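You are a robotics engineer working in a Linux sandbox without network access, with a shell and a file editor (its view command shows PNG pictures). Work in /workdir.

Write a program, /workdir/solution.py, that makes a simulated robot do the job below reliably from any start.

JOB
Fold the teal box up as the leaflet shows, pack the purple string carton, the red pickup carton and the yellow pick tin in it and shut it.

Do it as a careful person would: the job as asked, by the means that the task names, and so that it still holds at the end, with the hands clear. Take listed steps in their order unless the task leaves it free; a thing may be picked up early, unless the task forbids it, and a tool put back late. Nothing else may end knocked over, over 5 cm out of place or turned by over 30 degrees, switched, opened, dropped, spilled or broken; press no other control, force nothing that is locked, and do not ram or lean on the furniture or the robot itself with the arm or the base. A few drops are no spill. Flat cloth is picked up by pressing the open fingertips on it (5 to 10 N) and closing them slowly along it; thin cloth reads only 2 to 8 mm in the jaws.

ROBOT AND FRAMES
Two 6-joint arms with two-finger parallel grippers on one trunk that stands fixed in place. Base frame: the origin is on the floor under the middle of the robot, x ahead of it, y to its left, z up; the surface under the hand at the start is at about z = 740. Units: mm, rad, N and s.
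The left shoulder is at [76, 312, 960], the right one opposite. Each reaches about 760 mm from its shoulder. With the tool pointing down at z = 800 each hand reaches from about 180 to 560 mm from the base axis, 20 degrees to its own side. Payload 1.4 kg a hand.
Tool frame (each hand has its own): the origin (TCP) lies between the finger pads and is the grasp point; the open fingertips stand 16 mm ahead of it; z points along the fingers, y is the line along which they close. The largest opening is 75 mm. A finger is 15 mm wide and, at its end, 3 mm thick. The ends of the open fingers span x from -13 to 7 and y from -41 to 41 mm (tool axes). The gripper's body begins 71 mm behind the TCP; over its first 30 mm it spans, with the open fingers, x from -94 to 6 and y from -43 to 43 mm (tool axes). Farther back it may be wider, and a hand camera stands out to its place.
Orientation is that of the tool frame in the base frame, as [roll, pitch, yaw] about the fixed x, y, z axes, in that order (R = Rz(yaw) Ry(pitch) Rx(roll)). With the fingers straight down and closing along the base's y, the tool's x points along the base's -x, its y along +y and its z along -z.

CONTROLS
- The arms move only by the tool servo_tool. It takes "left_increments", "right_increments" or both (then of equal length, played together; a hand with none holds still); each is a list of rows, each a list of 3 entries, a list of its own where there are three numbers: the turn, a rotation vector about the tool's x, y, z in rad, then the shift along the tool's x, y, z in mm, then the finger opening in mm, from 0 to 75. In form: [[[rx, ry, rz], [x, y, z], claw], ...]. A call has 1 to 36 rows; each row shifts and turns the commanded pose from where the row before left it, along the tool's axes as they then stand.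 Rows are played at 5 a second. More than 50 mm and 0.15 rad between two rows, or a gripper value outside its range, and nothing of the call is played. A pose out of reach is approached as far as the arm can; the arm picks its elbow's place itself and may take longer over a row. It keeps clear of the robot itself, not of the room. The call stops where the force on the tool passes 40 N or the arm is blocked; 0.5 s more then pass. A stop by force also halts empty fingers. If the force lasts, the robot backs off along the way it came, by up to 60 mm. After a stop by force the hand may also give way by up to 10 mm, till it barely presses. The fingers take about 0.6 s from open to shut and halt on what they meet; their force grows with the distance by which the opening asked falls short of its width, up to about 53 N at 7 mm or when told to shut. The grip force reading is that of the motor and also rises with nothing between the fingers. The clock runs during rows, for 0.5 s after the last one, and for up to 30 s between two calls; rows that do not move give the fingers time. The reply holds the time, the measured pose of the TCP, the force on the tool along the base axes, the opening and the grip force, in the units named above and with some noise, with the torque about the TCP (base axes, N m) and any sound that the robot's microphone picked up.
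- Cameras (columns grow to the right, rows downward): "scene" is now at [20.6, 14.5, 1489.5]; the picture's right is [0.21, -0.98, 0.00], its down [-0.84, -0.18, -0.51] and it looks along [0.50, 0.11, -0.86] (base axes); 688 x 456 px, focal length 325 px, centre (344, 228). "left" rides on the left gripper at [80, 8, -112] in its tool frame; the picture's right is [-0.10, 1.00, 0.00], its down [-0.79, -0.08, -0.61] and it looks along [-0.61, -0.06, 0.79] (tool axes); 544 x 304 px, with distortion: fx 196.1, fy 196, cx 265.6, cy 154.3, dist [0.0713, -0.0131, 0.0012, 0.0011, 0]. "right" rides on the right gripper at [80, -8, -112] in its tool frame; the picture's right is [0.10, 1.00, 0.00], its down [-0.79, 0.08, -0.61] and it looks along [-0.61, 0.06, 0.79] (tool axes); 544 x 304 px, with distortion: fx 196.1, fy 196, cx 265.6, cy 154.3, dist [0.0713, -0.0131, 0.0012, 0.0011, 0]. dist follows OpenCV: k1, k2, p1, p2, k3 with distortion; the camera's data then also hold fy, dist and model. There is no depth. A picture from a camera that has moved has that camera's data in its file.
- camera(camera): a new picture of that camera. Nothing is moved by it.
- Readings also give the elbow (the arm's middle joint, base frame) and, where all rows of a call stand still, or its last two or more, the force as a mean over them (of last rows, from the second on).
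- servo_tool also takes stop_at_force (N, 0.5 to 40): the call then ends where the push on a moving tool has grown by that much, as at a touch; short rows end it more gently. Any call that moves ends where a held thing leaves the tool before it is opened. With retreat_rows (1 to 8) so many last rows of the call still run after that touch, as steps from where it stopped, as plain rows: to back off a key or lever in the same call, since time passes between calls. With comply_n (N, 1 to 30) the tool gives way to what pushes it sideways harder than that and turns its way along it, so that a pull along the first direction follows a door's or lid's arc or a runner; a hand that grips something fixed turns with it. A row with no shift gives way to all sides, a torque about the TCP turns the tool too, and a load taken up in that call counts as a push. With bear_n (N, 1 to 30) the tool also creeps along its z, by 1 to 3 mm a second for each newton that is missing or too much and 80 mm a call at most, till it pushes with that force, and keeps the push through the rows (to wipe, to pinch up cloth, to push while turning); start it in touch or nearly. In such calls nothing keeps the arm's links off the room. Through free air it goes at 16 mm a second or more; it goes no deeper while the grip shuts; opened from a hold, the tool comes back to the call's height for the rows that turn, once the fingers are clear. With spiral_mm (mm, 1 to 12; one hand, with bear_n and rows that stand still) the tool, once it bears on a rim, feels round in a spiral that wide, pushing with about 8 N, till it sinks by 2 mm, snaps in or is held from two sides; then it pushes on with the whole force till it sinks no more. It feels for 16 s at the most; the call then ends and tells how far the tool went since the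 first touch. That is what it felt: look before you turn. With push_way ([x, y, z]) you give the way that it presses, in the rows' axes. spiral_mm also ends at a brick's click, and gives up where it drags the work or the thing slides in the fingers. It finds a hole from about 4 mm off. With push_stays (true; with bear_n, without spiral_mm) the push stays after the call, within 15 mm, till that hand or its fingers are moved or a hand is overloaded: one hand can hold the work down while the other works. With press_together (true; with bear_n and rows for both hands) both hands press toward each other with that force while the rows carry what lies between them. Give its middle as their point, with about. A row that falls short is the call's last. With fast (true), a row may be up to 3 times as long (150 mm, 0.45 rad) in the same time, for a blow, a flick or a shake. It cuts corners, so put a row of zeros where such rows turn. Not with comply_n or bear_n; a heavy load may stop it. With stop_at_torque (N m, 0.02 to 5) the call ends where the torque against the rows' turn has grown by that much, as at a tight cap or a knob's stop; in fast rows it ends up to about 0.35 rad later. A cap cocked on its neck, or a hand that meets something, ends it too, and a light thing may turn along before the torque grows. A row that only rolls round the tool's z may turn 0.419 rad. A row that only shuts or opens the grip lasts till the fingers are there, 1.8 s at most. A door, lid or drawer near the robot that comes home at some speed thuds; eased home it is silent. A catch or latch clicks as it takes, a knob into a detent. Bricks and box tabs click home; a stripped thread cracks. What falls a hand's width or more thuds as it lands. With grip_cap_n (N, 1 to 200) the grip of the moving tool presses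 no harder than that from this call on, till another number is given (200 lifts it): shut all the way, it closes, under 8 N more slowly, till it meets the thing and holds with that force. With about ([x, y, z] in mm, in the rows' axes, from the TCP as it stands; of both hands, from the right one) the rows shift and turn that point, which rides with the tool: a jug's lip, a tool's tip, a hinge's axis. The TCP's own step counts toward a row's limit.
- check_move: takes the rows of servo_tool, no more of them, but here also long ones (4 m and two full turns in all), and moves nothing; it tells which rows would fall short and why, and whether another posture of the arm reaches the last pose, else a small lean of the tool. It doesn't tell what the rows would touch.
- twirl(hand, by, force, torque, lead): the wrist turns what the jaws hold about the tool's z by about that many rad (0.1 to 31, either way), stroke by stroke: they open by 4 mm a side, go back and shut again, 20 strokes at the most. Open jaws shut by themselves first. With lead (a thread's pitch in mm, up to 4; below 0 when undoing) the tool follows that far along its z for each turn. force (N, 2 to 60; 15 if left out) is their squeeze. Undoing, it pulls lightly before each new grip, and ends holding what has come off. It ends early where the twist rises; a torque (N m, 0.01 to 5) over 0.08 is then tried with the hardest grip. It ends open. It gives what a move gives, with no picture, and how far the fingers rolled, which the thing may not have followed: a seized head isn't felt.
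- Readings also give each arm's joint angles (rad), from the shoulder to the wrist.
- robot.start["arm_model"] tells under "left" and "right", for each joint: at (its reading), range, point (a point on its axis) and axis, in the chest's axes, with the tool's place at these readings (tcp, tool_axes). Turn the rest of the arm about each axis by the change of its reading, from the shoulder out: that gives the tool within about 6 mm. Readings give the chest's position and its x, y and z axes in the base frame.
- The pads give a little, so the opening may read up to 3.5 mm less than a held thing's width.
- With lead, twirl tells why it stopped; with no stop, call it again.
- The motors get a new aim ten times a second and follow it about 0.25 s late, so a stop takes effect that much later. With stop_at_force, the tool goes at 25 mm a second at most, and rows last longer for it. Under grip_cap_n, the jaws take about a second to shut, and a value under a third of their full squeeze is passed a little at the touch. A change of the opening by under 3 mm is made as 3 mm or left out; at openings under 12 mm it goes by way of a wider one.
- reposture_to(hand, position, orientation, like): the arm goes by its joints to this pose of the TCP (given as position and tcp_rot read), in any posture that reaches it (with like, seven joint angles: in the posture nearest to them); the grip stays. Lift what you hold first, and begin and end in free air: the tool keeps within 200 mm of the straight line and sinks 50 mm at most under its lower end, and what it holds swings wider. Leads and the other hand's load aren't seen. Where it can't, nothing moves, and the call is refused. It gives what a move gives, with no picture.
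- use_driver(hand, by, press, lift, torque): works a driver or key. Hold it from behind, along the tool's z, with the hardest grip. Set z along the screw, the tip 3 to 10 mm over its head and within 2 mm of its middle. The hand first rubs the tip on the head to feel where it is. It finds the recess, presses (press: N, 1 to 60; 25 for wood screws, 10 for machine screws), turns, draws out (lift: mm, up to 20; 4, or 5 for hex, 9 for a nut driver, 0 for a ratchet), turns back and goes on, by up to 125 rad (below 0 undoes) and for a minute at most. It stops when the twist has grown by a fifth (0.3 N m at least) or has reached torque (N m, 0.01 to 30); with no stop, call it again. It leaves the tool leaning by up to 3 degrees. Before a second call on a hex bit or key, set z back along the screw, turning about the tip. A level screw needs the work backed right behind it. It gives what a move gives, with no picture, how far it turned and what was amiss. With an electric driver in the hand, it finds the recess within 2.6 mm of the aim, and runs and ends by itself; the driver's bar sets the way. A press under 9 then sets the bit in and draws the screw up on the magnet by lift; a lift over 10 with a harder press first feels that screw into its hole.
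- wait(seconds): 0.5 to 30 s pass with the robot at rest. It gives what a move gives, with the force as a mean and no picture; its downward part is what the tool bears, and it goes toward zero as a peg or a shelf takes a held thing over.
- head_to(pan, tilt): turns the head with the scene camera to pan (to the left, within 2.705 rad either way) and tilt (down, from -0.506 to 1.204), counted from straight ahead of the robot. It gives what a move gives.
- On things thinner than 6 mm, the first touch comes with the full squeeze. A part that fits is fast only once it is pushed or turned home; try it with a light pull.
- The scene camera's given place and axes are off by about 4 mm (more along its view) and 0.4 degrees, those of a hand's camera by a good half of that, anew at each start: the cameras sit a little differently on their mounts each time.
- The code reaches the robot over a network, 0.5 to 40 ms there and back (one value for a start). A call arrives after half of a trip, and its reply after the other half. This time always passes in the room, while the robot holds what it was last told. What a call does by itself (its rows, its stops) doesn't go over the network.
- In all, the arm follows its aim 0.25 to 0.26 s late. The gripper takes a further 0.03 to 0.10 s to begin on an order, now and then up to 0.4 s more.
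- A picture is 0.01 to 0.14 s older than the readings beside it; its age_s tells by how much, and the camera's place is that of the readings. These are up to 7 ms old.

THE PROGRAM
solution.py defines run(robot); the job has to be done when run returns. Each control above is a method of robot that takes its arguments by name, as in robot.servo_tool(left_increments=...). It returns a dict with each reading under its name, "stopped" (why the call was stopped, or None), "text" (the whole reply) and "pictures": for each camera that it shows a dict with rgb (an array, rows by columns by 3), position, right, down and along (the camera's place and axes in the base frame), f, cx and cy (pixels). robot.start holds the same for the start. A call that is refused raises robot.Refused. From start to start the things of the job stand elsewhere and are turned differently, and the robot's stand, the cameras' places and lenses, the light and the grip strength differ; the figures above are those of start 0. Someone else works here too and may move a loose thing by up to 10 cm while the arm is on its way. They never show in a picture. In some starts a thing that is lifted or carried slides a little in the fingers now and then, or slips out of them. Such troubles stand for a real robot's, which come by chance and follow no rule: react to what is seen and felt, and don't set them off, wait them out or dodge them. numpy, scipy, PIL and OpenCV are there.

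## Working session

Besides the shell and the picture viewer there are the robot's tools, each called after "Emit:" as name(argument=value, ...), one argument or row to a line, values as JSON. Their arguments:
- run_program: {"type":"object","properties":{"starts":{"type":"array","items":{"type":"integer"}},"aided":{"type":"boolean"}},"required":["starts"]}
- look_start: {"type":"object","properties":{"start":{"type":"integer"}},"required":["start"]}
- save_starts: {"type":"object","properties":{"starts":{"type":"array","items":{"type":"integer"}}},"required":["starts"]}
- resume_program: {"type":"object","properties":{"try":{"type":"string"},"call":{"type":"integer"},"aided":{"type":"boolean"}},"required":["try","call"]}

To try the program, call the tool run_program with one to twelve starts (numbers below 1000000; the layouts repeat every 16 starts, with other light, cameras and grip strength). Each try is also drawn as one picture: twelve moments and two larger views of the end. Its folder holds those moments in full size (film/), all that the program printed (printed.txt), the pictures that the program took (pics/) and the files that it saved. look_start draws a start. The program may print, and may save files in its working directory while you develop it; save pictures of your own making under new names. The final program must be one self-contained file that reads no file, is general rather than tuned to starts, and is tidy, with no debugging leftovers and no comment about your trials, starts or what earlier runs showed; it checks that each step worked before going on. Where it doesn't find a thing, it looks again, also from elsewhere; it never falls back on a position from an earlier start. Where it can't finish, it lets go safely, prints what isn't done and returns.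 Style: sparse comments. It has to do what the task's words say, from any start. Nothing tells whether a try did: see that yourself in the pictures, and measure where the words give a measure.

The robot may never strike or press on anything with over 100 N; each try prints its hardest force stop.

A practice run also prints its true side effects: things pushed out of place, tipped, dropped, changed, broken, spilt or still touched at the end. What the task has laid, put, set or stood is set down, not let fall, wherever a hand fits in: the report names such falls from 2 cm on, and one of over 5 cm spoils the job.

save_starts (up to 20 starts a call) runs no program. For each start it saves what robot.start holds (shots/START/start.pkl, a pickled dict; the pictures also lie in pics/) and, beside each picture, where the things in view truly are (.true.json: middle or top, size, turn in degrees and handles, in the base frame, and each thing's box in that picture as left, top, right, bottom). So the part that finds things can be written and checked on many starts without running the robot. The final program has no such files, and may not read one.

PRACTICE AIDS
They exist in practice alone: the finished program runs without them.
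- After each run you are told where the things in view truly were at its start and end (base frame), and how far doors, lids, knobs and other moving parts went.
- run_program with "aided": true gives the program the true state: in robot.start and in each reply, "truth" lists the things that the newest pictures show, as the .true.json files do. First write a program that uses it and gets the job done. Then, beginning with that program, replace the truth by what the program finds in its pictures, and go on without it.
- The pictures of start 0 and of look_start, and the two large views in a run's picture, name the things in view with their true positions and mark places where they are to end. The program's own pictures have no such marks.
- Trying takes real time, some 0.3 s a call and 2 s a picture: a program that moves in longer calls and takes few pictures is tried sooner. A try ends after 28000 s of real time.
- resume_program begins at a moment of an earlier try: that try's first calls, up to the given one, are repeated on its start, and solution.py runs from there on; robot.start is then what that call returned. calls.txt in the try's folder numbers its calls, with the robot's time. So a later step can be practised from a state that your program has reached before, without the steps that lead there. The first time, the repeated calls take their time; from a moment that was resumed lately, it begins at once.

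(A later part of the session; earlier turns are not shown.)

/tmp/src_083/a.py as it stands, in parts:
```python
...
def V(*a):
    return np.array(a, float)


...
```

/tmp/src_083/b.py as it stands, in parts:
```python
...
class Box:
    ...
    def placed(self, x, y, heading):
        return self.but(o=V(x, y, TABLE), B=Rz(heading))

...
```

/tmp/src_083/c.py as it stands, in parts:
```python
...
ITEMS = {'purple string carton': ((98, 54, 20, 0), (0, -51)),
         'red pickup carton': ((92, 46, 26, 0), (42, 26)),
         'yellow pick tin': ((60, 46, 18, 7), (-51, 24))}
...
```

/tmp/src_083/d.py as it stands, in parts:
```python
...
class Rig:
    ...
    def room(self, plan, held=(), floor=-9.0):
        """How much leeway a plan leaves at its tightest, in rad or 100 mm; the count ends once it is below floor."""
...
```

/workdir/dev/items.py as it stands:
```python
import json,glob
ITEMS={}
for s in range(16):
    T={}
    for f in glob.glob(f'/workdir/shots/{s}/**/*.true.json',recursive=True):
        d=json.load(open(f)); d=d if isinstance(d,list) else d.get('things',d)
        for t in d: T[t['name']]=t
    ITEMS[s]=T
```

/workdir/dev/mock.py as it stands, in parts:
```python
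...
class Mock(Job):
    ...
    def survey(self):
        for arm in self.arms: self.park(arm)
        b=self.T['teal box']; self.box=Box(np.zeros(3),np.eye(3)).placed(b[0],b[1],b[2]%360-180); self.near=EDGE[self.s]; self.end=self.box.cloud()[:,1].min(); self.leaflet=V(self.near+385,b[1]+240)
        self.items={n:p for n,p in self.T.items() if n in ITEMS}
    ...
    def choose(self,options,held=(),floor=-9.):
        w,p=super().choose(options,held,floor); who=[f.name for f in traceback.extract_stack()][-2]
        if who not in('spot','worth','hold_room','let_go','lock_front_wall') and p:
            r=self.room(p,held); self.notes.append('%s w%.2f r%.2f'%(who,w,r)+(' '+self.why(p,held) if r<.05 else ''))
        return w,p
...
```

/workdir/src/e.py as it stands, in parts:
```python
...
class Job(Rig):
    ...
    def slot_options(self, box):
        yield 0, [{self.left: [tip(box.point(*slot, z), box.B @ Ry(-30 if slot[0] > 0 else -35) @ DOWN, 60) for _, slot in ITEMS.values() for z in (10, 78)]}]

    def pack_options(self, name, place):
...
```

```bash
cd /workdir; awk '/STEP 24/,/STEP 25/' runs/085_start71/log.txt | grep -vE "look #|choose" | cut -c1-170; awk '/STEP 23/,/STEP 25/' runs/085_start4/log.txt | grep -vE "look #|choose" | cut -c1-170; ls runs/085_start4; cat runs/085_start4/printed.txt
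```

```text
STEP 24 pack the yellow pick tin | call 367 clock 944.2 real 1733
  DROP yel [-58.1  10.5  48.2]
    956 begin l [ 85.  317.   12.2] err [1.4 2.7 5.2] F [-0.   0.1  0.8] w 67.8
    959 drop l [ 82.  316.3   7.8] err [-1.4  2.   0.7] F [ 1.5  0.  -0.5] w 45.6
    963 drop l [-57.7  13.8  94.2] err [0.5 3.3 1.4] F [-0.8  1.2  0.3] w 45.6
    965 drop l [-56.8  13.4  95.2] err [1.3 2.9 2.3] F [-0.9  1.3  0.6] w 74.6
  RECOVER
    966 let_go l [-56.   14.3  95.7] err [ 0.8  0.9 -0.5] F [ 1.2 -0.9 -1.9] w 74.6
    967 let_go l [-123.3   25.1  172.2] err [ 2.  -0.1  2.1] F [ 1.8 -1.6 -0.9] w 74.6
  EXAMINE #94 yel [-48.   13.9   9.5] yaw 112 tilt 0 pitch 0 T [-53.5  20.7  12. ] yaw -69 tilt 0
    1006 begin l [-33.5  17.8  22. ] err [ 3.3 -0.4 12.8] F [-1.1  0.1  2.7] w 75.0
    1009 transfer l [-34.7  17.7  15. ] err [ 2.2 -0.5  5.8] F [0.2 1.3 1. ] w 59.2
    1012 transfer l [-54.  219.3  86. ] err [ 1.2  0.7 -2.7] F [ 1.8 -0.3 -0.8] w 59.2
    1014 transfer l [-53.5 218.8  11.7] err [1.5 0.3 3. ] F [0.6 0.6 0.8] w 59.2
    1016 transfer l [-53.  218.6  11.6] err [2.  0.1 2.8] F [0.3 0.1 0.6] w 70.1
    1018 transfer l [-83.1 223.8  99.3] err [-0.7  1.5 -2. ] F [ 0.3 -0.9 -3.6] w 70.1
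  CHECK pur True [  1.2 -53.9 180.5] T [ -6.6 -46.3  13. ] yaw 0 tilt 180
  CHECK red True [ 45.4  25.1 178.9] T [36.7 30.5 16. ] yaw 0 tilt 0
    1033 begin l [-62.9 215.6  12.3] err [ 2.1 -0.9  5.4] F [ 0.4 -0.6  1.1] w 68.0
    1036 transfer l [-63.6 216.3  10.4] err [ 1.4 -0.3  3.5] F [ 0.2 -1.   0.5] w 45.5
    1040 transfer l [-52.3  26.5  80.5] err [-1.3  2.4  2.3] F [-1.1  1.7  0.4] w 45.5
    1042 transfer l [-50.3  24.6  14.7] err [0.7 0.7 4.5] F [0.6 0.4 0.4] w 45.5
    1044 transfer l [-50.2  24.9  14.3] err [0.7 0.9 4.1] F [ 0.2 -1.   0.4] w 56.6
    1045 transfer l [-50.8  26.2  77. ] err [ 0.1  2.1 -1.2] F [-0.3 -0.1 -1.8] w 56.6
  CHECK yel True [-47.5  23.6 178.2] T [-51.2  28.9  12. ] yaw 179 tilt 0
STEP 25 shut the lid | call 411 clock 1050.2 real 1872
STEP 23 pack the red pickup carton | call 379 clock 995.3 real 1828
  EXAMINE #92 red [-85.1 147.3  10.2] yaw -55 tilt 0 pitch -0 T [-88.6 147.6  13. ] yaw -54 tilt 0
    1029 begin l [-86.2 149.3  14.1] err [-1.1  2.   4.9] F [0.2 0.1 0.4] w 66.1
    1032 transfer l [-87.3 148.9  12.1] err [-2.2  1.6  2.9] F [-1.1 -0.1  1.1] w 45.8
      ! ['stopped in row 6 (left hand): the held thing left the tool; ']
    1034 transfer l [-64.8 176.7  86.7] err [0. 0. 0.] F [-3.5  2.3  1.2] w 17.5
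  SETBACK Setback('stopped in row 6 (left hand): the held thing left the tool; the commanded pose is now the measured one') ['pack', 'drop', 'lay_ready', 'transfer', 'go'
  RECOVER
    1037 recover l [-72.2 142.1  28.7] err [12.  -4.6 19.8] F [-3.   1.4 11.9] w 0.0
    1038 let_go l [-71.6 141.7  29.9] err [ 0.5 -0.4  0.2] F [-4.5  2.2  3.7] w 0.0
    1040 let_go l [-102.3  177.9  119.9] err [-2.2 -0.9 -6.3] F [-1.2 -0.6 -4.5] w 0.0
  EXAMINE #97 red [-79.  148.3  10.1] yaw 122 tilt 0 pitch 0 T [-83.  149.7  13. ] yaw -59 tilt 0
    1077 begin l [-77.5 148.8  13.2] err [1.5 0.5 4. ] F [0.5 0.5 1.3] w 66.1
    1080 transfer l [-78.6 148.3  11.6] err [0.4 0.  2.4] F [1.5 0.2 0.3] w 45.8
    1083 transfer l [ -5.9 264.   89. ] err [-5.3 -0.  -3.1] F [-3.5 -0.1 -0.7] w 45.8
    1085 transfer l [ -4.  264.1  11.9] err [-3.6  0.  -0.2] F [ 0.3 -0.7  1.2] w 45.8
    1087 transfer l [ -3.2 264.3  12.3] err [-2.9  0.3  0.2] F [-0.4 -0.3 -0.3] w 55.6
    1088 transfer l [-29.7 265.6 100.5] err [-2.  -1.5 -4.2] F [ 3.9 -0.  -3.5] w 55.6
  CHECK pur True [  4.1 -52.3 179.7] T [ -2.  -48.9  13. ] yaw -1 tilt 0
    1102 begin l [ -8.  261.7  11.5] err [-0.4  0.9  4.5] F [ 0.  -0.3  0.8] w 67.9
    1105 transfer l [ -9.  262.1   9.8] err [-1.3  1.1  2.8] F [-1.4 -0.1  0. ] w 45.8
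      ! ['stopped in row 5 (left hand): the held thing left the tool; ']
    1106 transfer l [-30.3 244.7  76.6] err [0. 0. 0.] F [-4.   2.6 -0.8] w 32.9
  SETBACK Setback('stopped in row 5 (left hand): the held thing left the tool; the commanded pose is now the measured one') ['pack', 'pack', 'transfer', 'go', 'go', 'play
  RECOVER
    1109 recover l [  4.  259.7  28.6] err [10.7 -0.9 21.7] F [-4.7  1.6  8.7] w 0.0
    1110 let_go l [  4.6 259.9  30.3] err [0.7 0.2 0.7] F [ 0.  -0.3  1. ] w 0.0
    1112 let_go l [-38.2 263.9 128.6] err [ 3.8 -0.9  2.9] F [ 6.5 -0.1 -0.7] w 0.0
  EXAMINE #105 red [-22.2 264.7  10.8] yaw 169 tilt 0 pitch 0 T [-26.5 265.   13. ] yaw -10 tilt 0
  CHECK pur True [  4.1 -52.3 179.7] T [ -2.  -48.9  13. ] yaw -1 tilt 0
    1149 begin l [-22.1 262.4  11.9] err [3.5 0.5 4.9] F [ 0.8 -0.   0.7] w 67.9
    1152 transfer l [-23.  262.7  10.4] err [2.6 0.7 3.4] F [-1.2  0.2  0.2] w 45.8
    1156 transfer l [40.4 31.7 79.3] err [-1.5  5.9  1. ] F [-4.   3.3 -1.8] w 45.8
    1158 transfer l [41.5 29.4 15.5] err [-0.3  3.6  5.3] F [0.1 1.1 1. ] w 45.8
    1159 transfer l [41.6 29.3 15.4] err [-0.3  3.5  5.2] F [-0.6  0.8  1.7] w 55.6
    1161 transfer l [44.4 27.3 80.4] err [2.5 1.5 2.2] F [15.6 -9.2 -0.7] w 55.6
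  CHECK red True [43.7 30.2 -0.5] T [38.3 30.7 16. ] yaw -0 tilt 0
STEP 24 pack the yellow pick tin | call 451 clock 1166.4 real 2045
  DROP yel [-55.8  -6.8 -42.3]
    1177 begin l [174.6 280.7  13.7] err [2.1 3.4 6.7] F [-5.1 -0.3  1.3] w 74.9
    1179 drop l [175.8 280.6  14.4] err [3.3 3.3 7.4] F [-3.4  0.3  0.3] w 59.1
    1184 drop l [-55.8  -5.   89.8] err [ 0.2  1.5 -0.9] F [ 2.1 -0.5 -1. ] w 59.1
    1185 drop l [-56.1  -5.1  89.8] err [-0.1  1.4 -0.9] F [ 0.9 -0.4 -1.7] w 74.9
  RECOVER
    1186 let_go l [-56.   -4.4  89.9] err [ 0.1  0.7 -0.9] F [-0.3  0.2 -1.5] w 74.9
    1188 let_go l [-84.4  53.2 167.9] err [ 2.7 -1.  -0.1] F [ 3.5 -2.  -2.6] w 74.9
  SETBACK Setback('the yellow pick tin is not to be seen') ['pack', 'pack', 'lay_ready', 'examine', 'examine', 'require'] T[[ 381. -161.  741.] -20 tilt 0] fs=89 ns=90 ff
  RECOVER
  EXAMINE #120 yel [-65.7  -5.2  10.4] yaw 73 tilt 0 pitch -0 T [-70.2  -5.4  21. ] yaw 73 tilt 26
    1251 begin l [-53.1  -9.9  16.2] err [ 1.  -0.9  7.1] F [-0.1 -0.6  0.1] w 74.5
    1254 transfer l [-53.6  -7.5  12.2] err [0.5 1.2 3. ] F [-3.2  1.4  0.7] w 59.5
    1258 transfer l [-56.4 247.6  87.5] err [-1.9  2.2 -1.2] F [-0.  -0.8 -0.3] w 59.5
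    1260 transfer l [-50.8 246.   14.3] err [3.5 0.8 5.6] F [1.1 0.4 0.4] w 59.5
    1261 transfer l [-51.5 246.4  13.4] err [2.8 1.2 4.7] F [ 0.3  0.2 -0.1] w 69.6
    1263 transfer l [-64.3 249.  107.6] err [-0.5  2.1 -0.3] F [-5.3  1.  -2.3] w 69.6
  CHECK pur True [  4.  -52.1 179.6] T [ -2.1 -48.8  13. ] yaw -1 tilt 0
  CHECK red True [43.7 30.2 -0.4] T [38.2 30.8 16. ] yaw -0 tilt 0
    1278 begin l [-57.2 245.   13.2] err [ 3.4 -0.6  6.4] F [ 0.3 -0.3  1. ] w 68.2
    1282 transfer l [-58.6 246.   10.2] err [2.  0.4 3.3] F [2.  0.1 0.5] w 45.5
    1286 transfer l [-48.7  26.5  81.3] err [2.2 2.6 3.1] F [ 0.3  0.4 -0.3] w 45.1
    1288 transfer l [-48.3  24.5  16.1] err [2.6 0.7 5.9] F [ 0.3  0.4 -0.5] w 45.1
    1289 transfer l [-48.9  24.5  15.3] err [2.  0.6 5.1] F [-0.7  2.5  0.4] w 56.0
    1290 transfer l [-51.   27.6  77.4] err [-0.   3.6 -0.9] F [-2.9  2.1 -1.1] w 56.0
  CHECK yel True [-46.1  25.3 179.3] T [-48.6  25.3  12. ] yaw -0 tilt 0
STEP 25 shut the lid | call 506 clock 1295.9 real 2199
calls.txt
film
film.png
log.txt
pics
printed.txt
shots.pkl
solution.py
steps.pkl
```

```bash
cd /workdir; awk '/STEP 22/,/GAVE/' runs/085_start54/log.txt | grep -vE "look #" | cut -c1-170 | sed -n 14,60p;  awk '/STEP 25/,/END/' runs/085_start4/log.txt | cut -c1-220; awk '/STEP 14/,/STEP 15/' runs/085_start45/log.txt | grep -E "look|SETB|choose|begin|travel" | cut -c1-220
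```

```text
  choose drop worth 0.08 room 0.19
  DROP pur [-46.5  81.9  38.1]
    774 begin l [ 56.2 278.   12.7] err [ 1.9 -0.2  5.6] F [-0.1 -0.1  2.4] w 75.1
    777 drop l [ 54.3 278.1  10.6] err [-0.  -0.1  3.6] F [ 0.6 -0.7  1.4] w 55.4
    781 drop l [-47.7  81.   86.6] err [-0.9  0.3 -2.6] F [-0.3  0.8 -0.4] w 55.4
    783 drop l [-46.1  80.4  86.7] err [ 0.7 -0.2 -2.5] F [ 0.5 -1.1 -1.5] w 74.5
  RECOVER
    784 let_go l [-45.7  79.9  87.7] err [ 0.4 -0.5 -0. ] F [-2.5  0.4  0.4] w 74.5
    785 let_go l [-96.7  59.3 171.8] err [ 2.1 -0.5 -4.3] F [-0.4  2.7 -1.8] w 74.5
  choose examine worth 0.20 room 0.20
  choose examine worth 0.16 room 0.20
  EXAMINE #81 pur [-33.8  68.3  48.5] yaw 139 tilt 50 pitch 39 T [-39.5  68.5  52. ] yaw 138 tilt 49
  choose lay_ready worth 0.07 room 0.20
  choose lay_ready worth 0.15 room 0.20
    825 begin l [-32.9  69.7  43.8] err [-1.5  0.2  0.7] F [-2.   0.1  0.9] w 73.8
    828 transfer l [-30.3  67.6  45.4] err [ 1.  -1.9  2.2] F [-1.6  0.2  0.2] w 54.1
    831 transfer l [-138.9  160.5   83.2] err [-0.5 -0.  -3.1] F [-0.1 -0.5  0.8] w 54.1
      ! ['stopped in row 6 (left hand): the force on the tool passed its limit at 55 N (the readings are from after the stop); the commanded pose is now the measured one'
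    832 transfer l [-133.1  167.6   44.2] err [0. 0. 0.] F [0.3 0.2 0.8] w 54.1
  SETBACK Setback('stopped in row 6 (left hand): the force on the tool passed its limit at 55 N (the readings are from after the stop); the commanded pose is now the meas
  RECOVER
    837 recover l [-38.5  65.8  48.2] err [-7.4 -3.5  4.9] F [-2.  -0.  -0.1] w 54.1
    838 let_go l [-42.6  61.7  53.1] err [-4.3 -3.9  3.7] F [ 2.6 -1.2 -1. ] w 74.8
    840 let_go l [-87.9  68.5 148.9] err [-5.8 -2.1  1.8] F [-0.3 -0.1 -2. ] w 74.8
  choose examine worth 0.20 room 0.20
  choose examine worth 0.16 room 0.20
  EXAMINE #86 pur [-42.7  65.   46.4] yaw 138 tilt 47 pitch 35 T [-47.8  66.1  50. ] yaw 137 tilt 46
  choose lay_ready worth 0.04 room 0.20
  choose lay_ready worth 0.12 room 0.20
    878 begin l [-43.4  61.   51.1] err [-3.4 -5.   9.9] F [-2.1  1.8  0.9] w 74.1
    882 transfer l [-42.6  60.9  50.2] err [-2.6 -5.   9. ] F [-0.8 -0.4  0.2] w 53.7
    885 transfer l [-138.8  158.4   92.7] err [-0.9 -1.7  2.7] F [ 0.4 -0.1  0.2] w 53.7
      ! ['stopped in row 6 (left hand): the force on the tool passed its limit at 61 N (the readings are from after the stop); the commanded pose is now the measured one'
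    886 transfer l [-131.5  166.5   48.7] err [0. 0. 0.] F [ 0.4 -1.2  1.1] w 53.7
  SETBACK Setback('stopped in row 6 (left hand): the force on the tool passed its limit at 61 N (the readings are from after the stop); the commanded pose is now the meas
  RECOVER
    891 recover l [-46.2  56.9  49.7] err [-6.2 -8.9  8.5] F [-7.2  4.2  4.3] w 53.7
    892 let_go l [-47.6  50.1  56.5] err [-2.  -6.5  5.5] F [ 3.  -0.8 -0.4] w 74.8
    893 let_go l [-98.5  56.3 152.3] err [-7.9 -4.8  4.2] F [ 5.6 -4.5 -0.3] w 74.8
  choose examine worth 0.20 room 0.20
  choose examine worth 0.16 room 0.20
  EXAMINE #91 pur [-48.6  57.2  43.1] yaw 135 tilt 41 pitch 31 T [-53.4  57.8  46. ] yaw 135 tilt 40
  choose lay_ready worth 0.04 room 0.20
  choose lay_ready worth 0.15 room 0.20
    932 begin l [-47.3  46.   49.8] err [ -1.5 -11.8  11.8] F [-1.3 -0.4  1.1] w 62.9
    937 transfer l [-49.9  48.4  45.1] err [-3.8 -9.6  7.2] F [-0.7  1.1  0.2] w 0.0
  SETBACK Setback('the purple string carton is not in the jaws') ['pack', 'pack', 'lay_ready', 'transfer', 'require'] T[[ 409. -106.  741.] -23 tilt 0] fs=90 ns=89 ffe=90
STEP 25 shut the lid | call 506 clock 1295.9 real 2199
    1303 begin l [-19.9  87.   37.4] err [ 5.  -0.8  7.4] F [0.8 0.2 0.4] w 33.9
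    1304 hold_wall l [-19.9  87.5  37.4] err [ 5.  -0.4  7.4] F [-0.2 -0.2  1.1] w 8.8
  spot [ 425. -130.   -3.] -> [ 425. -130.   -3.] 0.2s
    1307 arrange l [-20.5 110.9  36.8] err [ 3.4 -9.1 13.2] F [ 0.3 -3.   3.5] w 8.8
  look #126 1307s trust 0.43 [ 415.4 -142.5   -5.6] roll -0  | T[[ 411. -141.  742.] -5 tilt 1] fs=89 ns=90 ffe=90 nfe=90 fbe=87 nbe=87 fw=90 wt=90 iw=91 lid=12 flap=68 fwg=91 nwg=90
    1310 arrange l [-15.  103.   36.6] err [ 1.  -8.7 12.9] F [-0.9 -3.   3.8] w 8.8
  look #127 1310s trust 0.42 [ 425.7 -129.4   -2.9] roll -0  | T[[ 422. -128.  742.] -2 tilt 0] fs=89 ns=90 ffe=90 nfe=90 fbe=87 nbe=87 fw=90 wt=90 iw=91 lid=12 flap=68 fwg=91 nwg=90
  choose arrange worth 0.20 room 0.20
    1315 begin r [  -9.7 -297.    57.8] err [  9.8 -23.    3.6] F [-0.8 -7.8  2.7] w 0.0
    1318 tuck_flap r [-19.  -65.6 190.1] err [ 1.1 -1.  -0.5] F [ 3.6 -1.2 -0.2] w 0.0
    1320 tuck_flap l [-21.3  91.   35.1] err [3.6 2.8 5. ] F [-1.7  3.   1.3] w 29.7
    1323 tuck_flap l [-24.3  96.4  31.8] err [0.6 3.4 5.6] F [-2.8  2.9  1.8] w 0.0
    1326 tuck_flap r [-21.6  -7.7 106.4] err [-1.6 -1.2  2.1] F [-2.5 -1.1  0.4] w 0.0
    1327 tuck_flap l [-25.  138.1  96.1] err [-0.1  0.4 -0.1] F [ 3.2 -2.1 -1.6] w 0.0
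    1332 begin l [ 10.5  63.2 112. ] err [ 0.5  1.6 -0.8] F [ 3.  -3.5 -0.1] w 40.2
    1335 tuck_flap r [ 11.3 -95.5  40.3] err [ 1.1 -1.4  2.2] F [0.8 0.2 1.1] w 0.0
    1341 tuck_flap l [ 7.9 57.3 60.8] err [ 4.9 -6.3  7.5] F [-2.1  2.2 -0.2] w 64.8
    1341 tuck_flap r [  9.4 -91.   40.8] err [0.2 1.  1.8] F [-1.1  0.4  0.9] w 0.0
    1344 press_lid l [ 6.3 58.2 41.3] err [ 15.1 -15.   22.1] F [-1.2  0.9  4.4] w 55.6
    1346 press_lid l [  9.8  62.5 101.2] err [-0.2  1.5 -3.6] F [ 0.6  0.3 -2.4] w 55.6
    1347 tuck_flap r [  -1.4 -137.6   75.4] err [ 0.5  0.9 -1.2] F [ 6.1 -2.3 -3.2] w 0.0
  look #128 1355s trust 0.70 [ 433.3 -121.    -0.8] roll -0 bw=4 lid=9 | T[[ 430. -119.  741.] 0 tilt 0] fs=89 ns=90 ffe=90 nfe=90 fbe=87 nbe=87 fw=90 wt=89 iw=90 bw=2 lid=12 flap=68 fwg=91 nwg=90
  SETBACK Setback('the lid stands ajar') ['shut', 'require'] T[[ 430. -119.  741.] 0 tilt 0] fs=89 ns=90 ffe=90 nfe=90 fbe=87 nbe=87 fw=90 wt=89 iw=90 bw=2 lid=12 flap=68 fwg=91 nwg=90
  RECOVER
  look #129 1355s trust 0.71 [ 433.3 -121.    -0.8] roll -0  | T[[ 430. -119.  741.] 0 tilt 0] fs=89 ns=90 ffe=90 nfe=90 fbe=87 nbe=87 fw=90 wt=89 iw=90 bw=2 lid=12 flap=68 fwg=91 nwg=90
    1363 begin l [-23.7  87.4  35.6] err [ 1.2 -0.6  5.7] F [-0.1 -0.6  1.2] w 33.9
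    1365 hold_wall l [-23.7  87.8  35.2] err [ 1.2 -0.2  5.3] F [-0.3 -0.5  1.2] w 8.8
  spot [ 425. -130.   -3.] -> None 0.1s
    1366 arrange l [-23.9  87.6  34.7] err [ 1.  -0.3 10.7] F [-0.4 -1.2  4.4] w 8.8
  choose arrange worth 0.20 room 0.20
    1372 begin r [ -20.7 -281.3   16.2] err [-0.7 -1.  -2.2] F [ 1.  -7.3 -5.4] w 0.0
    1375 tuck_flap r [-19.  -75.7 192. ] err [ 1.  -1.9  0.1] F [ 2.4 -2.7 -0.8] w 0.0
    1376 tuck_flap l [-24.9  88.7  34.7] err [0.  0.6 4.7] F [-1.6  1.8 -0.5] w 29.7
    1380 tuck_flap l [-23.9  93.9  30.2] err [1.  0.9 4.1] F [-1.3  1.3  1.2] w 0.0
    1382 tuck_flap r [-16.5  -3.7 112.1] err [3.2 2.6 7.6] F [2.5 0.2 2.6] w 0.0
    1384 tuck_flap l [-22.3 138.4  96. ] err [ 2.6  0.8 -0.3] F [ 6.4 -2.5 -2.6] w 0.0
    1389 begin l [ 12.6  63.4 113.3] err [2.7 2.  0.5] F [ 2.2 -1.7  1.6] w 40.6
    1392 tuck_flap r [ 12.1 -96.1  42.4] err [ 2.1 -2.   4.3] F [ 0.1 -0.6  0.8] w 0.0
    1397 tuck_flap l [10.1 57.  66. ] err [ 6.9 -6.5 12.7] F [-1.9  1.4  0.8] w 64.0
    1397 tuck_flap r [ 11.6 -94.5  40.9] err [ 2.2 -2.5  2.1] F [ 0.1 -1.1  0.2] w 0.0
    1401 press_lid l [ 9.3 60.  56.1] err [ 22.4 -16.7  44.8] F [ 0.  -0.9 10.6] w 55.3
    1403 press_lid l [ 11.   62.  101.1] err [ 1.   1.  -3.7] F [-0.9  0.5 -2.4] w 55.3
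    1404 tuck_flap r [  -2.8 -138.    73.3] err [-0.8  0.5 -3.4] F [-1.4  0.6 -4. ] w 0.0
  look #130 1412s trust 0.84 [ 433.9 -119.6   -0.6] roll -0 bw=89 lid=89 | T[[ 430. -120.  741.] 0 tilt 0] fs=89 ns=90 ffe=90 nfe=90 fbe=90 nbe=90 fw=90 wt=89 iw=90 bw=90 lid=91 flap=89 fwg=91 nwg=90
END 26 | call 552 clock 1412.2 T[[ 430. -120.  741.] 0 tilt 0] fs=89 ns=90 ffe=90 nfe=90 fbe=90 nbe=90 fw=90 wt=89 iw=90 bw=90 lid=91 flap=89 fwg=91 nwg=90
  choose arrange worth 0.16 room 0.20
    445 begin r [ 23.5 -41.9  11.5] err [ 1.5 -1.8  1.6] F [-0.1 -0.4  1.5] w 0.0
  SETBACK Setback('injected at 7') ['fold_front_wall', 'bear'] T[[ 385. -235.  741.] -1 tilt 0] fs=90 ns=90 ffe=90 nfe=90 fbe=87 nbe=88 fw=90 wt=98 iw=55
  look #48 494s trust 0.80 [ 377.4 -234.4   -0.4] roll -0 fw=51 | T[[ 383. -234.  742.] 0 tilt 0] fs=90 ns=88 ffe=87 nfe=87 fbe=87 nbe=87 fw=52 wt=57 iw=30
  choose fold_front_wall worth 0.16 room 0.20
    499 begin r [ 24.4 -40.7   9.9] err [ 2.3 -0.5  0.1] F [-0.6  0.4  2.4] w 0.0
  SETBACK Setback('the left hand has missed the card') ['fold_front_wall', 'check_grip', 'require'] T[[ 383. -234.  741.] 0 tilt 0] fs=90 ns=88 ffe=88 nfe=87 fbe=87 nbe=87 fw=34 wt=75 iw=38
  look #49 544s trust 0.81 [ 374.  -232.6    0.2] roll -0 fw=42 | T[[ 380. -233.  741.] 1 tilt 0] fs=90 ns=88 ffe=88 nfe=87 fbe=87 nbe=87 fw=41 wt=57 iw=31
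  choose fold_front_wall worth 0.15 room 0.19
    550 begin r [ 24.7 -40.1   8.9] err [ 2.6  0.  -0.9] F [ 2.1 -0.1  1.1] w 0.0
  SETBACK Setback('the left hand has missed the card') ['fold_front_wall', 'check_grip', 'require'] T[[ 380. -233.  741.] 1 tilt 0] fs=90 ns=88 ffe=87 nfe=86 fbe=87 nbe=87 fw=14 wt=56 iw=30
  look #50 595s trust 0.77 [ 374.  -231.5    0.2] roll -0 fw=13 | T[[ 380. -233.  741.] 1 tilt 0] fs=90 ns=88 ffe=87 nfe=86 fbe=87 nbe=87 fw=14 wt=56 iw=30
  choose fold_front_wall worth 0.15 room 0.19
    601 begin r [ 23.5 -41.3   9.4] err [ 1.4 -1.2 -0.5] F [-5.1  0.5  1.5] w 0.0
  look #51 659s trust 0.86 [ 371.7 -228.6    0.6] roll -0 fw=90 | T[[ 377. -228.  741.] 1 tilt 0] fs=89 ns=89 ffe=90 nfe=90 fbe=86 nbe=87 fw=90 wt=81 iw=98
```

```bash
cd /workdir; cat > /tmp/t16.py <<'EOF'
import sys; sys.argv=['x']; __name__='m'
exec(open('/workdir/dev/mock.py').read())
j=Mock(1); j.survey(); j.items={}
for place in ((405,-120,-20),(345,-81,-18),(360,-100,-18),(375,-165,-15),(381,-136,-16),(383,-166,-20),(450,-60,-20),(405,-120,10),(480,-180,-20)):
    j.box=j.box.placed(*place)
    print(place, round(j.choose(j.slot_options(j.box))[0],2), [round(j.room(j.choose(j.pack_options(n,V(420,110,10)))[1]),2) for n in ITEMS])
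EOF
python3 /tmp/t16.py; grep -E "look #" runs/085_start65/log.txt | sed -n '/look #8[0-9]/,/look #10[5-9]/p' | cut -c1-70 | head -20; grep -hE "CHECK" runs/08[25]_*/log.txt | wc -l; for d in runs/08[0235]_*; do awk '/STEP 22/{on=1} on&&/look #/&&!p{p=1; print substr($0,1,62)}' $d/log.txt; done | sed 's/.*trust//' | sort | head -50
```

```text
(405, -120, -20) 0.2 [0.2, 0.2, 0.2]
(345, -81, -18) -0.19 [np.float64(0.18), 0.2, np.float64(-0.08)]
(360, -100, -18) -0.04 [0.2, 0.2, np.float64(0.07)]
(375, -165, -15) 0.06 [0.2, np.float64(0.19), np.float64(0.18)]
(381, -136, -16) 0.14 [0.2, 0.2, 0.2]
(383, -166, -20) 0.13 [0.2, np.float64(0.14), 0.2]
(450, -60, -20) 0.2 [0.2, 0.2, 0.2]
(405, -120, 10) -0.17 [np.float64(-0.01), 0.2, 0.2]
(480, -180, -20) -0.56 [np.float64(-0.08), np.float64(-0.56), 0.2]
  look #81 866s trust 0.77 [ 400.9 -119.1  -20. ] roll -0  | T[[ 397. 
  look #82 866s trust 0.77 [ 400.9 -119.2  -20. ] roll -0  | T[[ 397. 
  look #84 891s trust 0.77 [ 401.  -119.1  -20. ] roll -0  | T[[ 397. 
  look #85 891s trust 0.76 [ 400.9 -119.2  -20. ] roll -0  | T[[ 397. 
  look #87 917s trust 0.77 [ 400.9 -119.1  -20. ] roll -0  | T[[ 397. 
  look #88 917s trust 0.77 [ 400.9 -119.2  -20. ] roll -0  | T[[ 397. 
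  look #92 976s trust 0.51 [349.4 -83.8 -18.4] roll -0  | T[[345. -81.
  look #93 976s trust 0.51 [349.3 -83.6 -18.4] roll -0  | T[[345. -81.
  look #97 1035s trust 0.51 [349.4 -83.3 -18.4] roll -0  | T[[345. -81
  look #101 1084s trust 0.51 [349.4 -83.3 -18.5] roll -0  | T[[345. -8
  look #105 1128s trust 0.51 [349.4 -83.3 -18.5] roll -0  | T[[345. -8
84
 0.69 [ 405.3 -118.8  -20.4] roll -0  | 
 0.70 [ 403.9 -120.1  -20.1] roll -0  | T
 0.70 [ 404.  -120.8  -20.4] roll -0  | 
 0.71 [ 404.9 -120.1  -20.3] roll -0  | T
 0.72 [ 404.7 -119.   -20.4] roll -0  | 
 0.72 [ 405.6 -118.9  -20.5] roll -0  | T
 0.74 [ 403.2 -117.9  -20.4] roll -0  | 
 0.74 [ 403.9 -119.9  -20.7] roll -0  | 
 0.74 [ 403.9 -120.4  -20.1] roll -0  | T
 0.74 [ 404.6 -120.8  -20.2] roll -0  | T
 0.75 [ 403.  -119.8  -20.6] roll -0  | T
 0.76 [ 404.3 -119.9  -20.1] roll -0  | T
 0.76 [ 405.1 -118.4  -20. ] roll -0  | 
 0.77 [ 382.1 -185.4  -25.5] roll -0  | T
 0.77 [ 403.4 -119.3  -20.5] roll -0  | T
 0.77 [ 403.8 -119.9  -20.8] roll -0  | T
 0.77 [ 406.4 -120.6  -19.9] roll -0  | T
 0.78 [ 394.9 -149.3  -20.4] roll -0  | T
 0.78 [ 404.8 -119.9  -20.4] roll -0  | 
 0.78 [ 405.3 -126.7  -19.7] roll -0  | T
 0.78 [ 407.  -125.6  -19.7] roll -0  | T
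 0.79 [ 384.7 -163.9  -20.6] roll -0  | T
 0.79 [ 384.9 -169.7  -20.7] roll -0  | T
 0.79 [ 385.1 -164.1  -20.6] roll -0  | T
 0.79 [ 405.  -120.2  -20.2] roll -0  | T
 0.79 [ 405.1 -125.3  -19.6] roll -0  | T
 0.79 [ 405.2 -120.4  -20.5] roll -0  | 
 0.79 [ 424.6 -120.9  -20.9] roll -0  | T
 0.80 [ 384.2 -178.3  -25.4] roll -0  | 
 0.80 [ 403.9 -122.7  -20.6] roll -0  | T
 0.80 [ 404.6 -121.2  -20.6] roll -0  | T
 0.80 [ 405.2 -123.6  -19.8] roll -0  | 
 0.80 [ 407.  -125.9  -19.5] roll -0  | 
 0.81 [ 391.1 -152.6  -19.1] roll -0  | T
 0.81 [ 404.  -120.4  -20.4] roll -0  | T
 0.81 [ 404.7 -119.2  -20.7] roll -0  | T
 0.81 [ 408.4 -124.5  -19.8] roll -0  | T
 0.81 [ 425.7 -125.4  -20.5] roll -0  | 
 0.82 [ 384.1 -165.5  -20.1] roll -0  | T
 0.82 [ 422.7 -120.1  -20.7] roll -0  | T
```

```bash
cd /workdir; ls; wc -l src/*.py; cat mk.sh
```

```text
dev
lg.sh
log.txt
mk.sh
mock.sh
pics
runs
shots
solution.py
src
start0
   242 src/a.py
   306 src/b.py
   200 src/c.py
   217 src/d.py
  1029 src/e.py
  1994 total
# sh mk.sh [LAST [PEEK]] builds the dev program; sh mk.sh final builds the real one
cd /workdir; cat src/a.py src/b.py src/c.py src/d.py src/e.py > solution.py
if [ "$1" != final ]; then cat dev/tail.py >> solution.py; echo "LAST, PEEK = ${1:-99}, '$2'.split()" >> solution.py; fi
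python3 -c "import solution"
```

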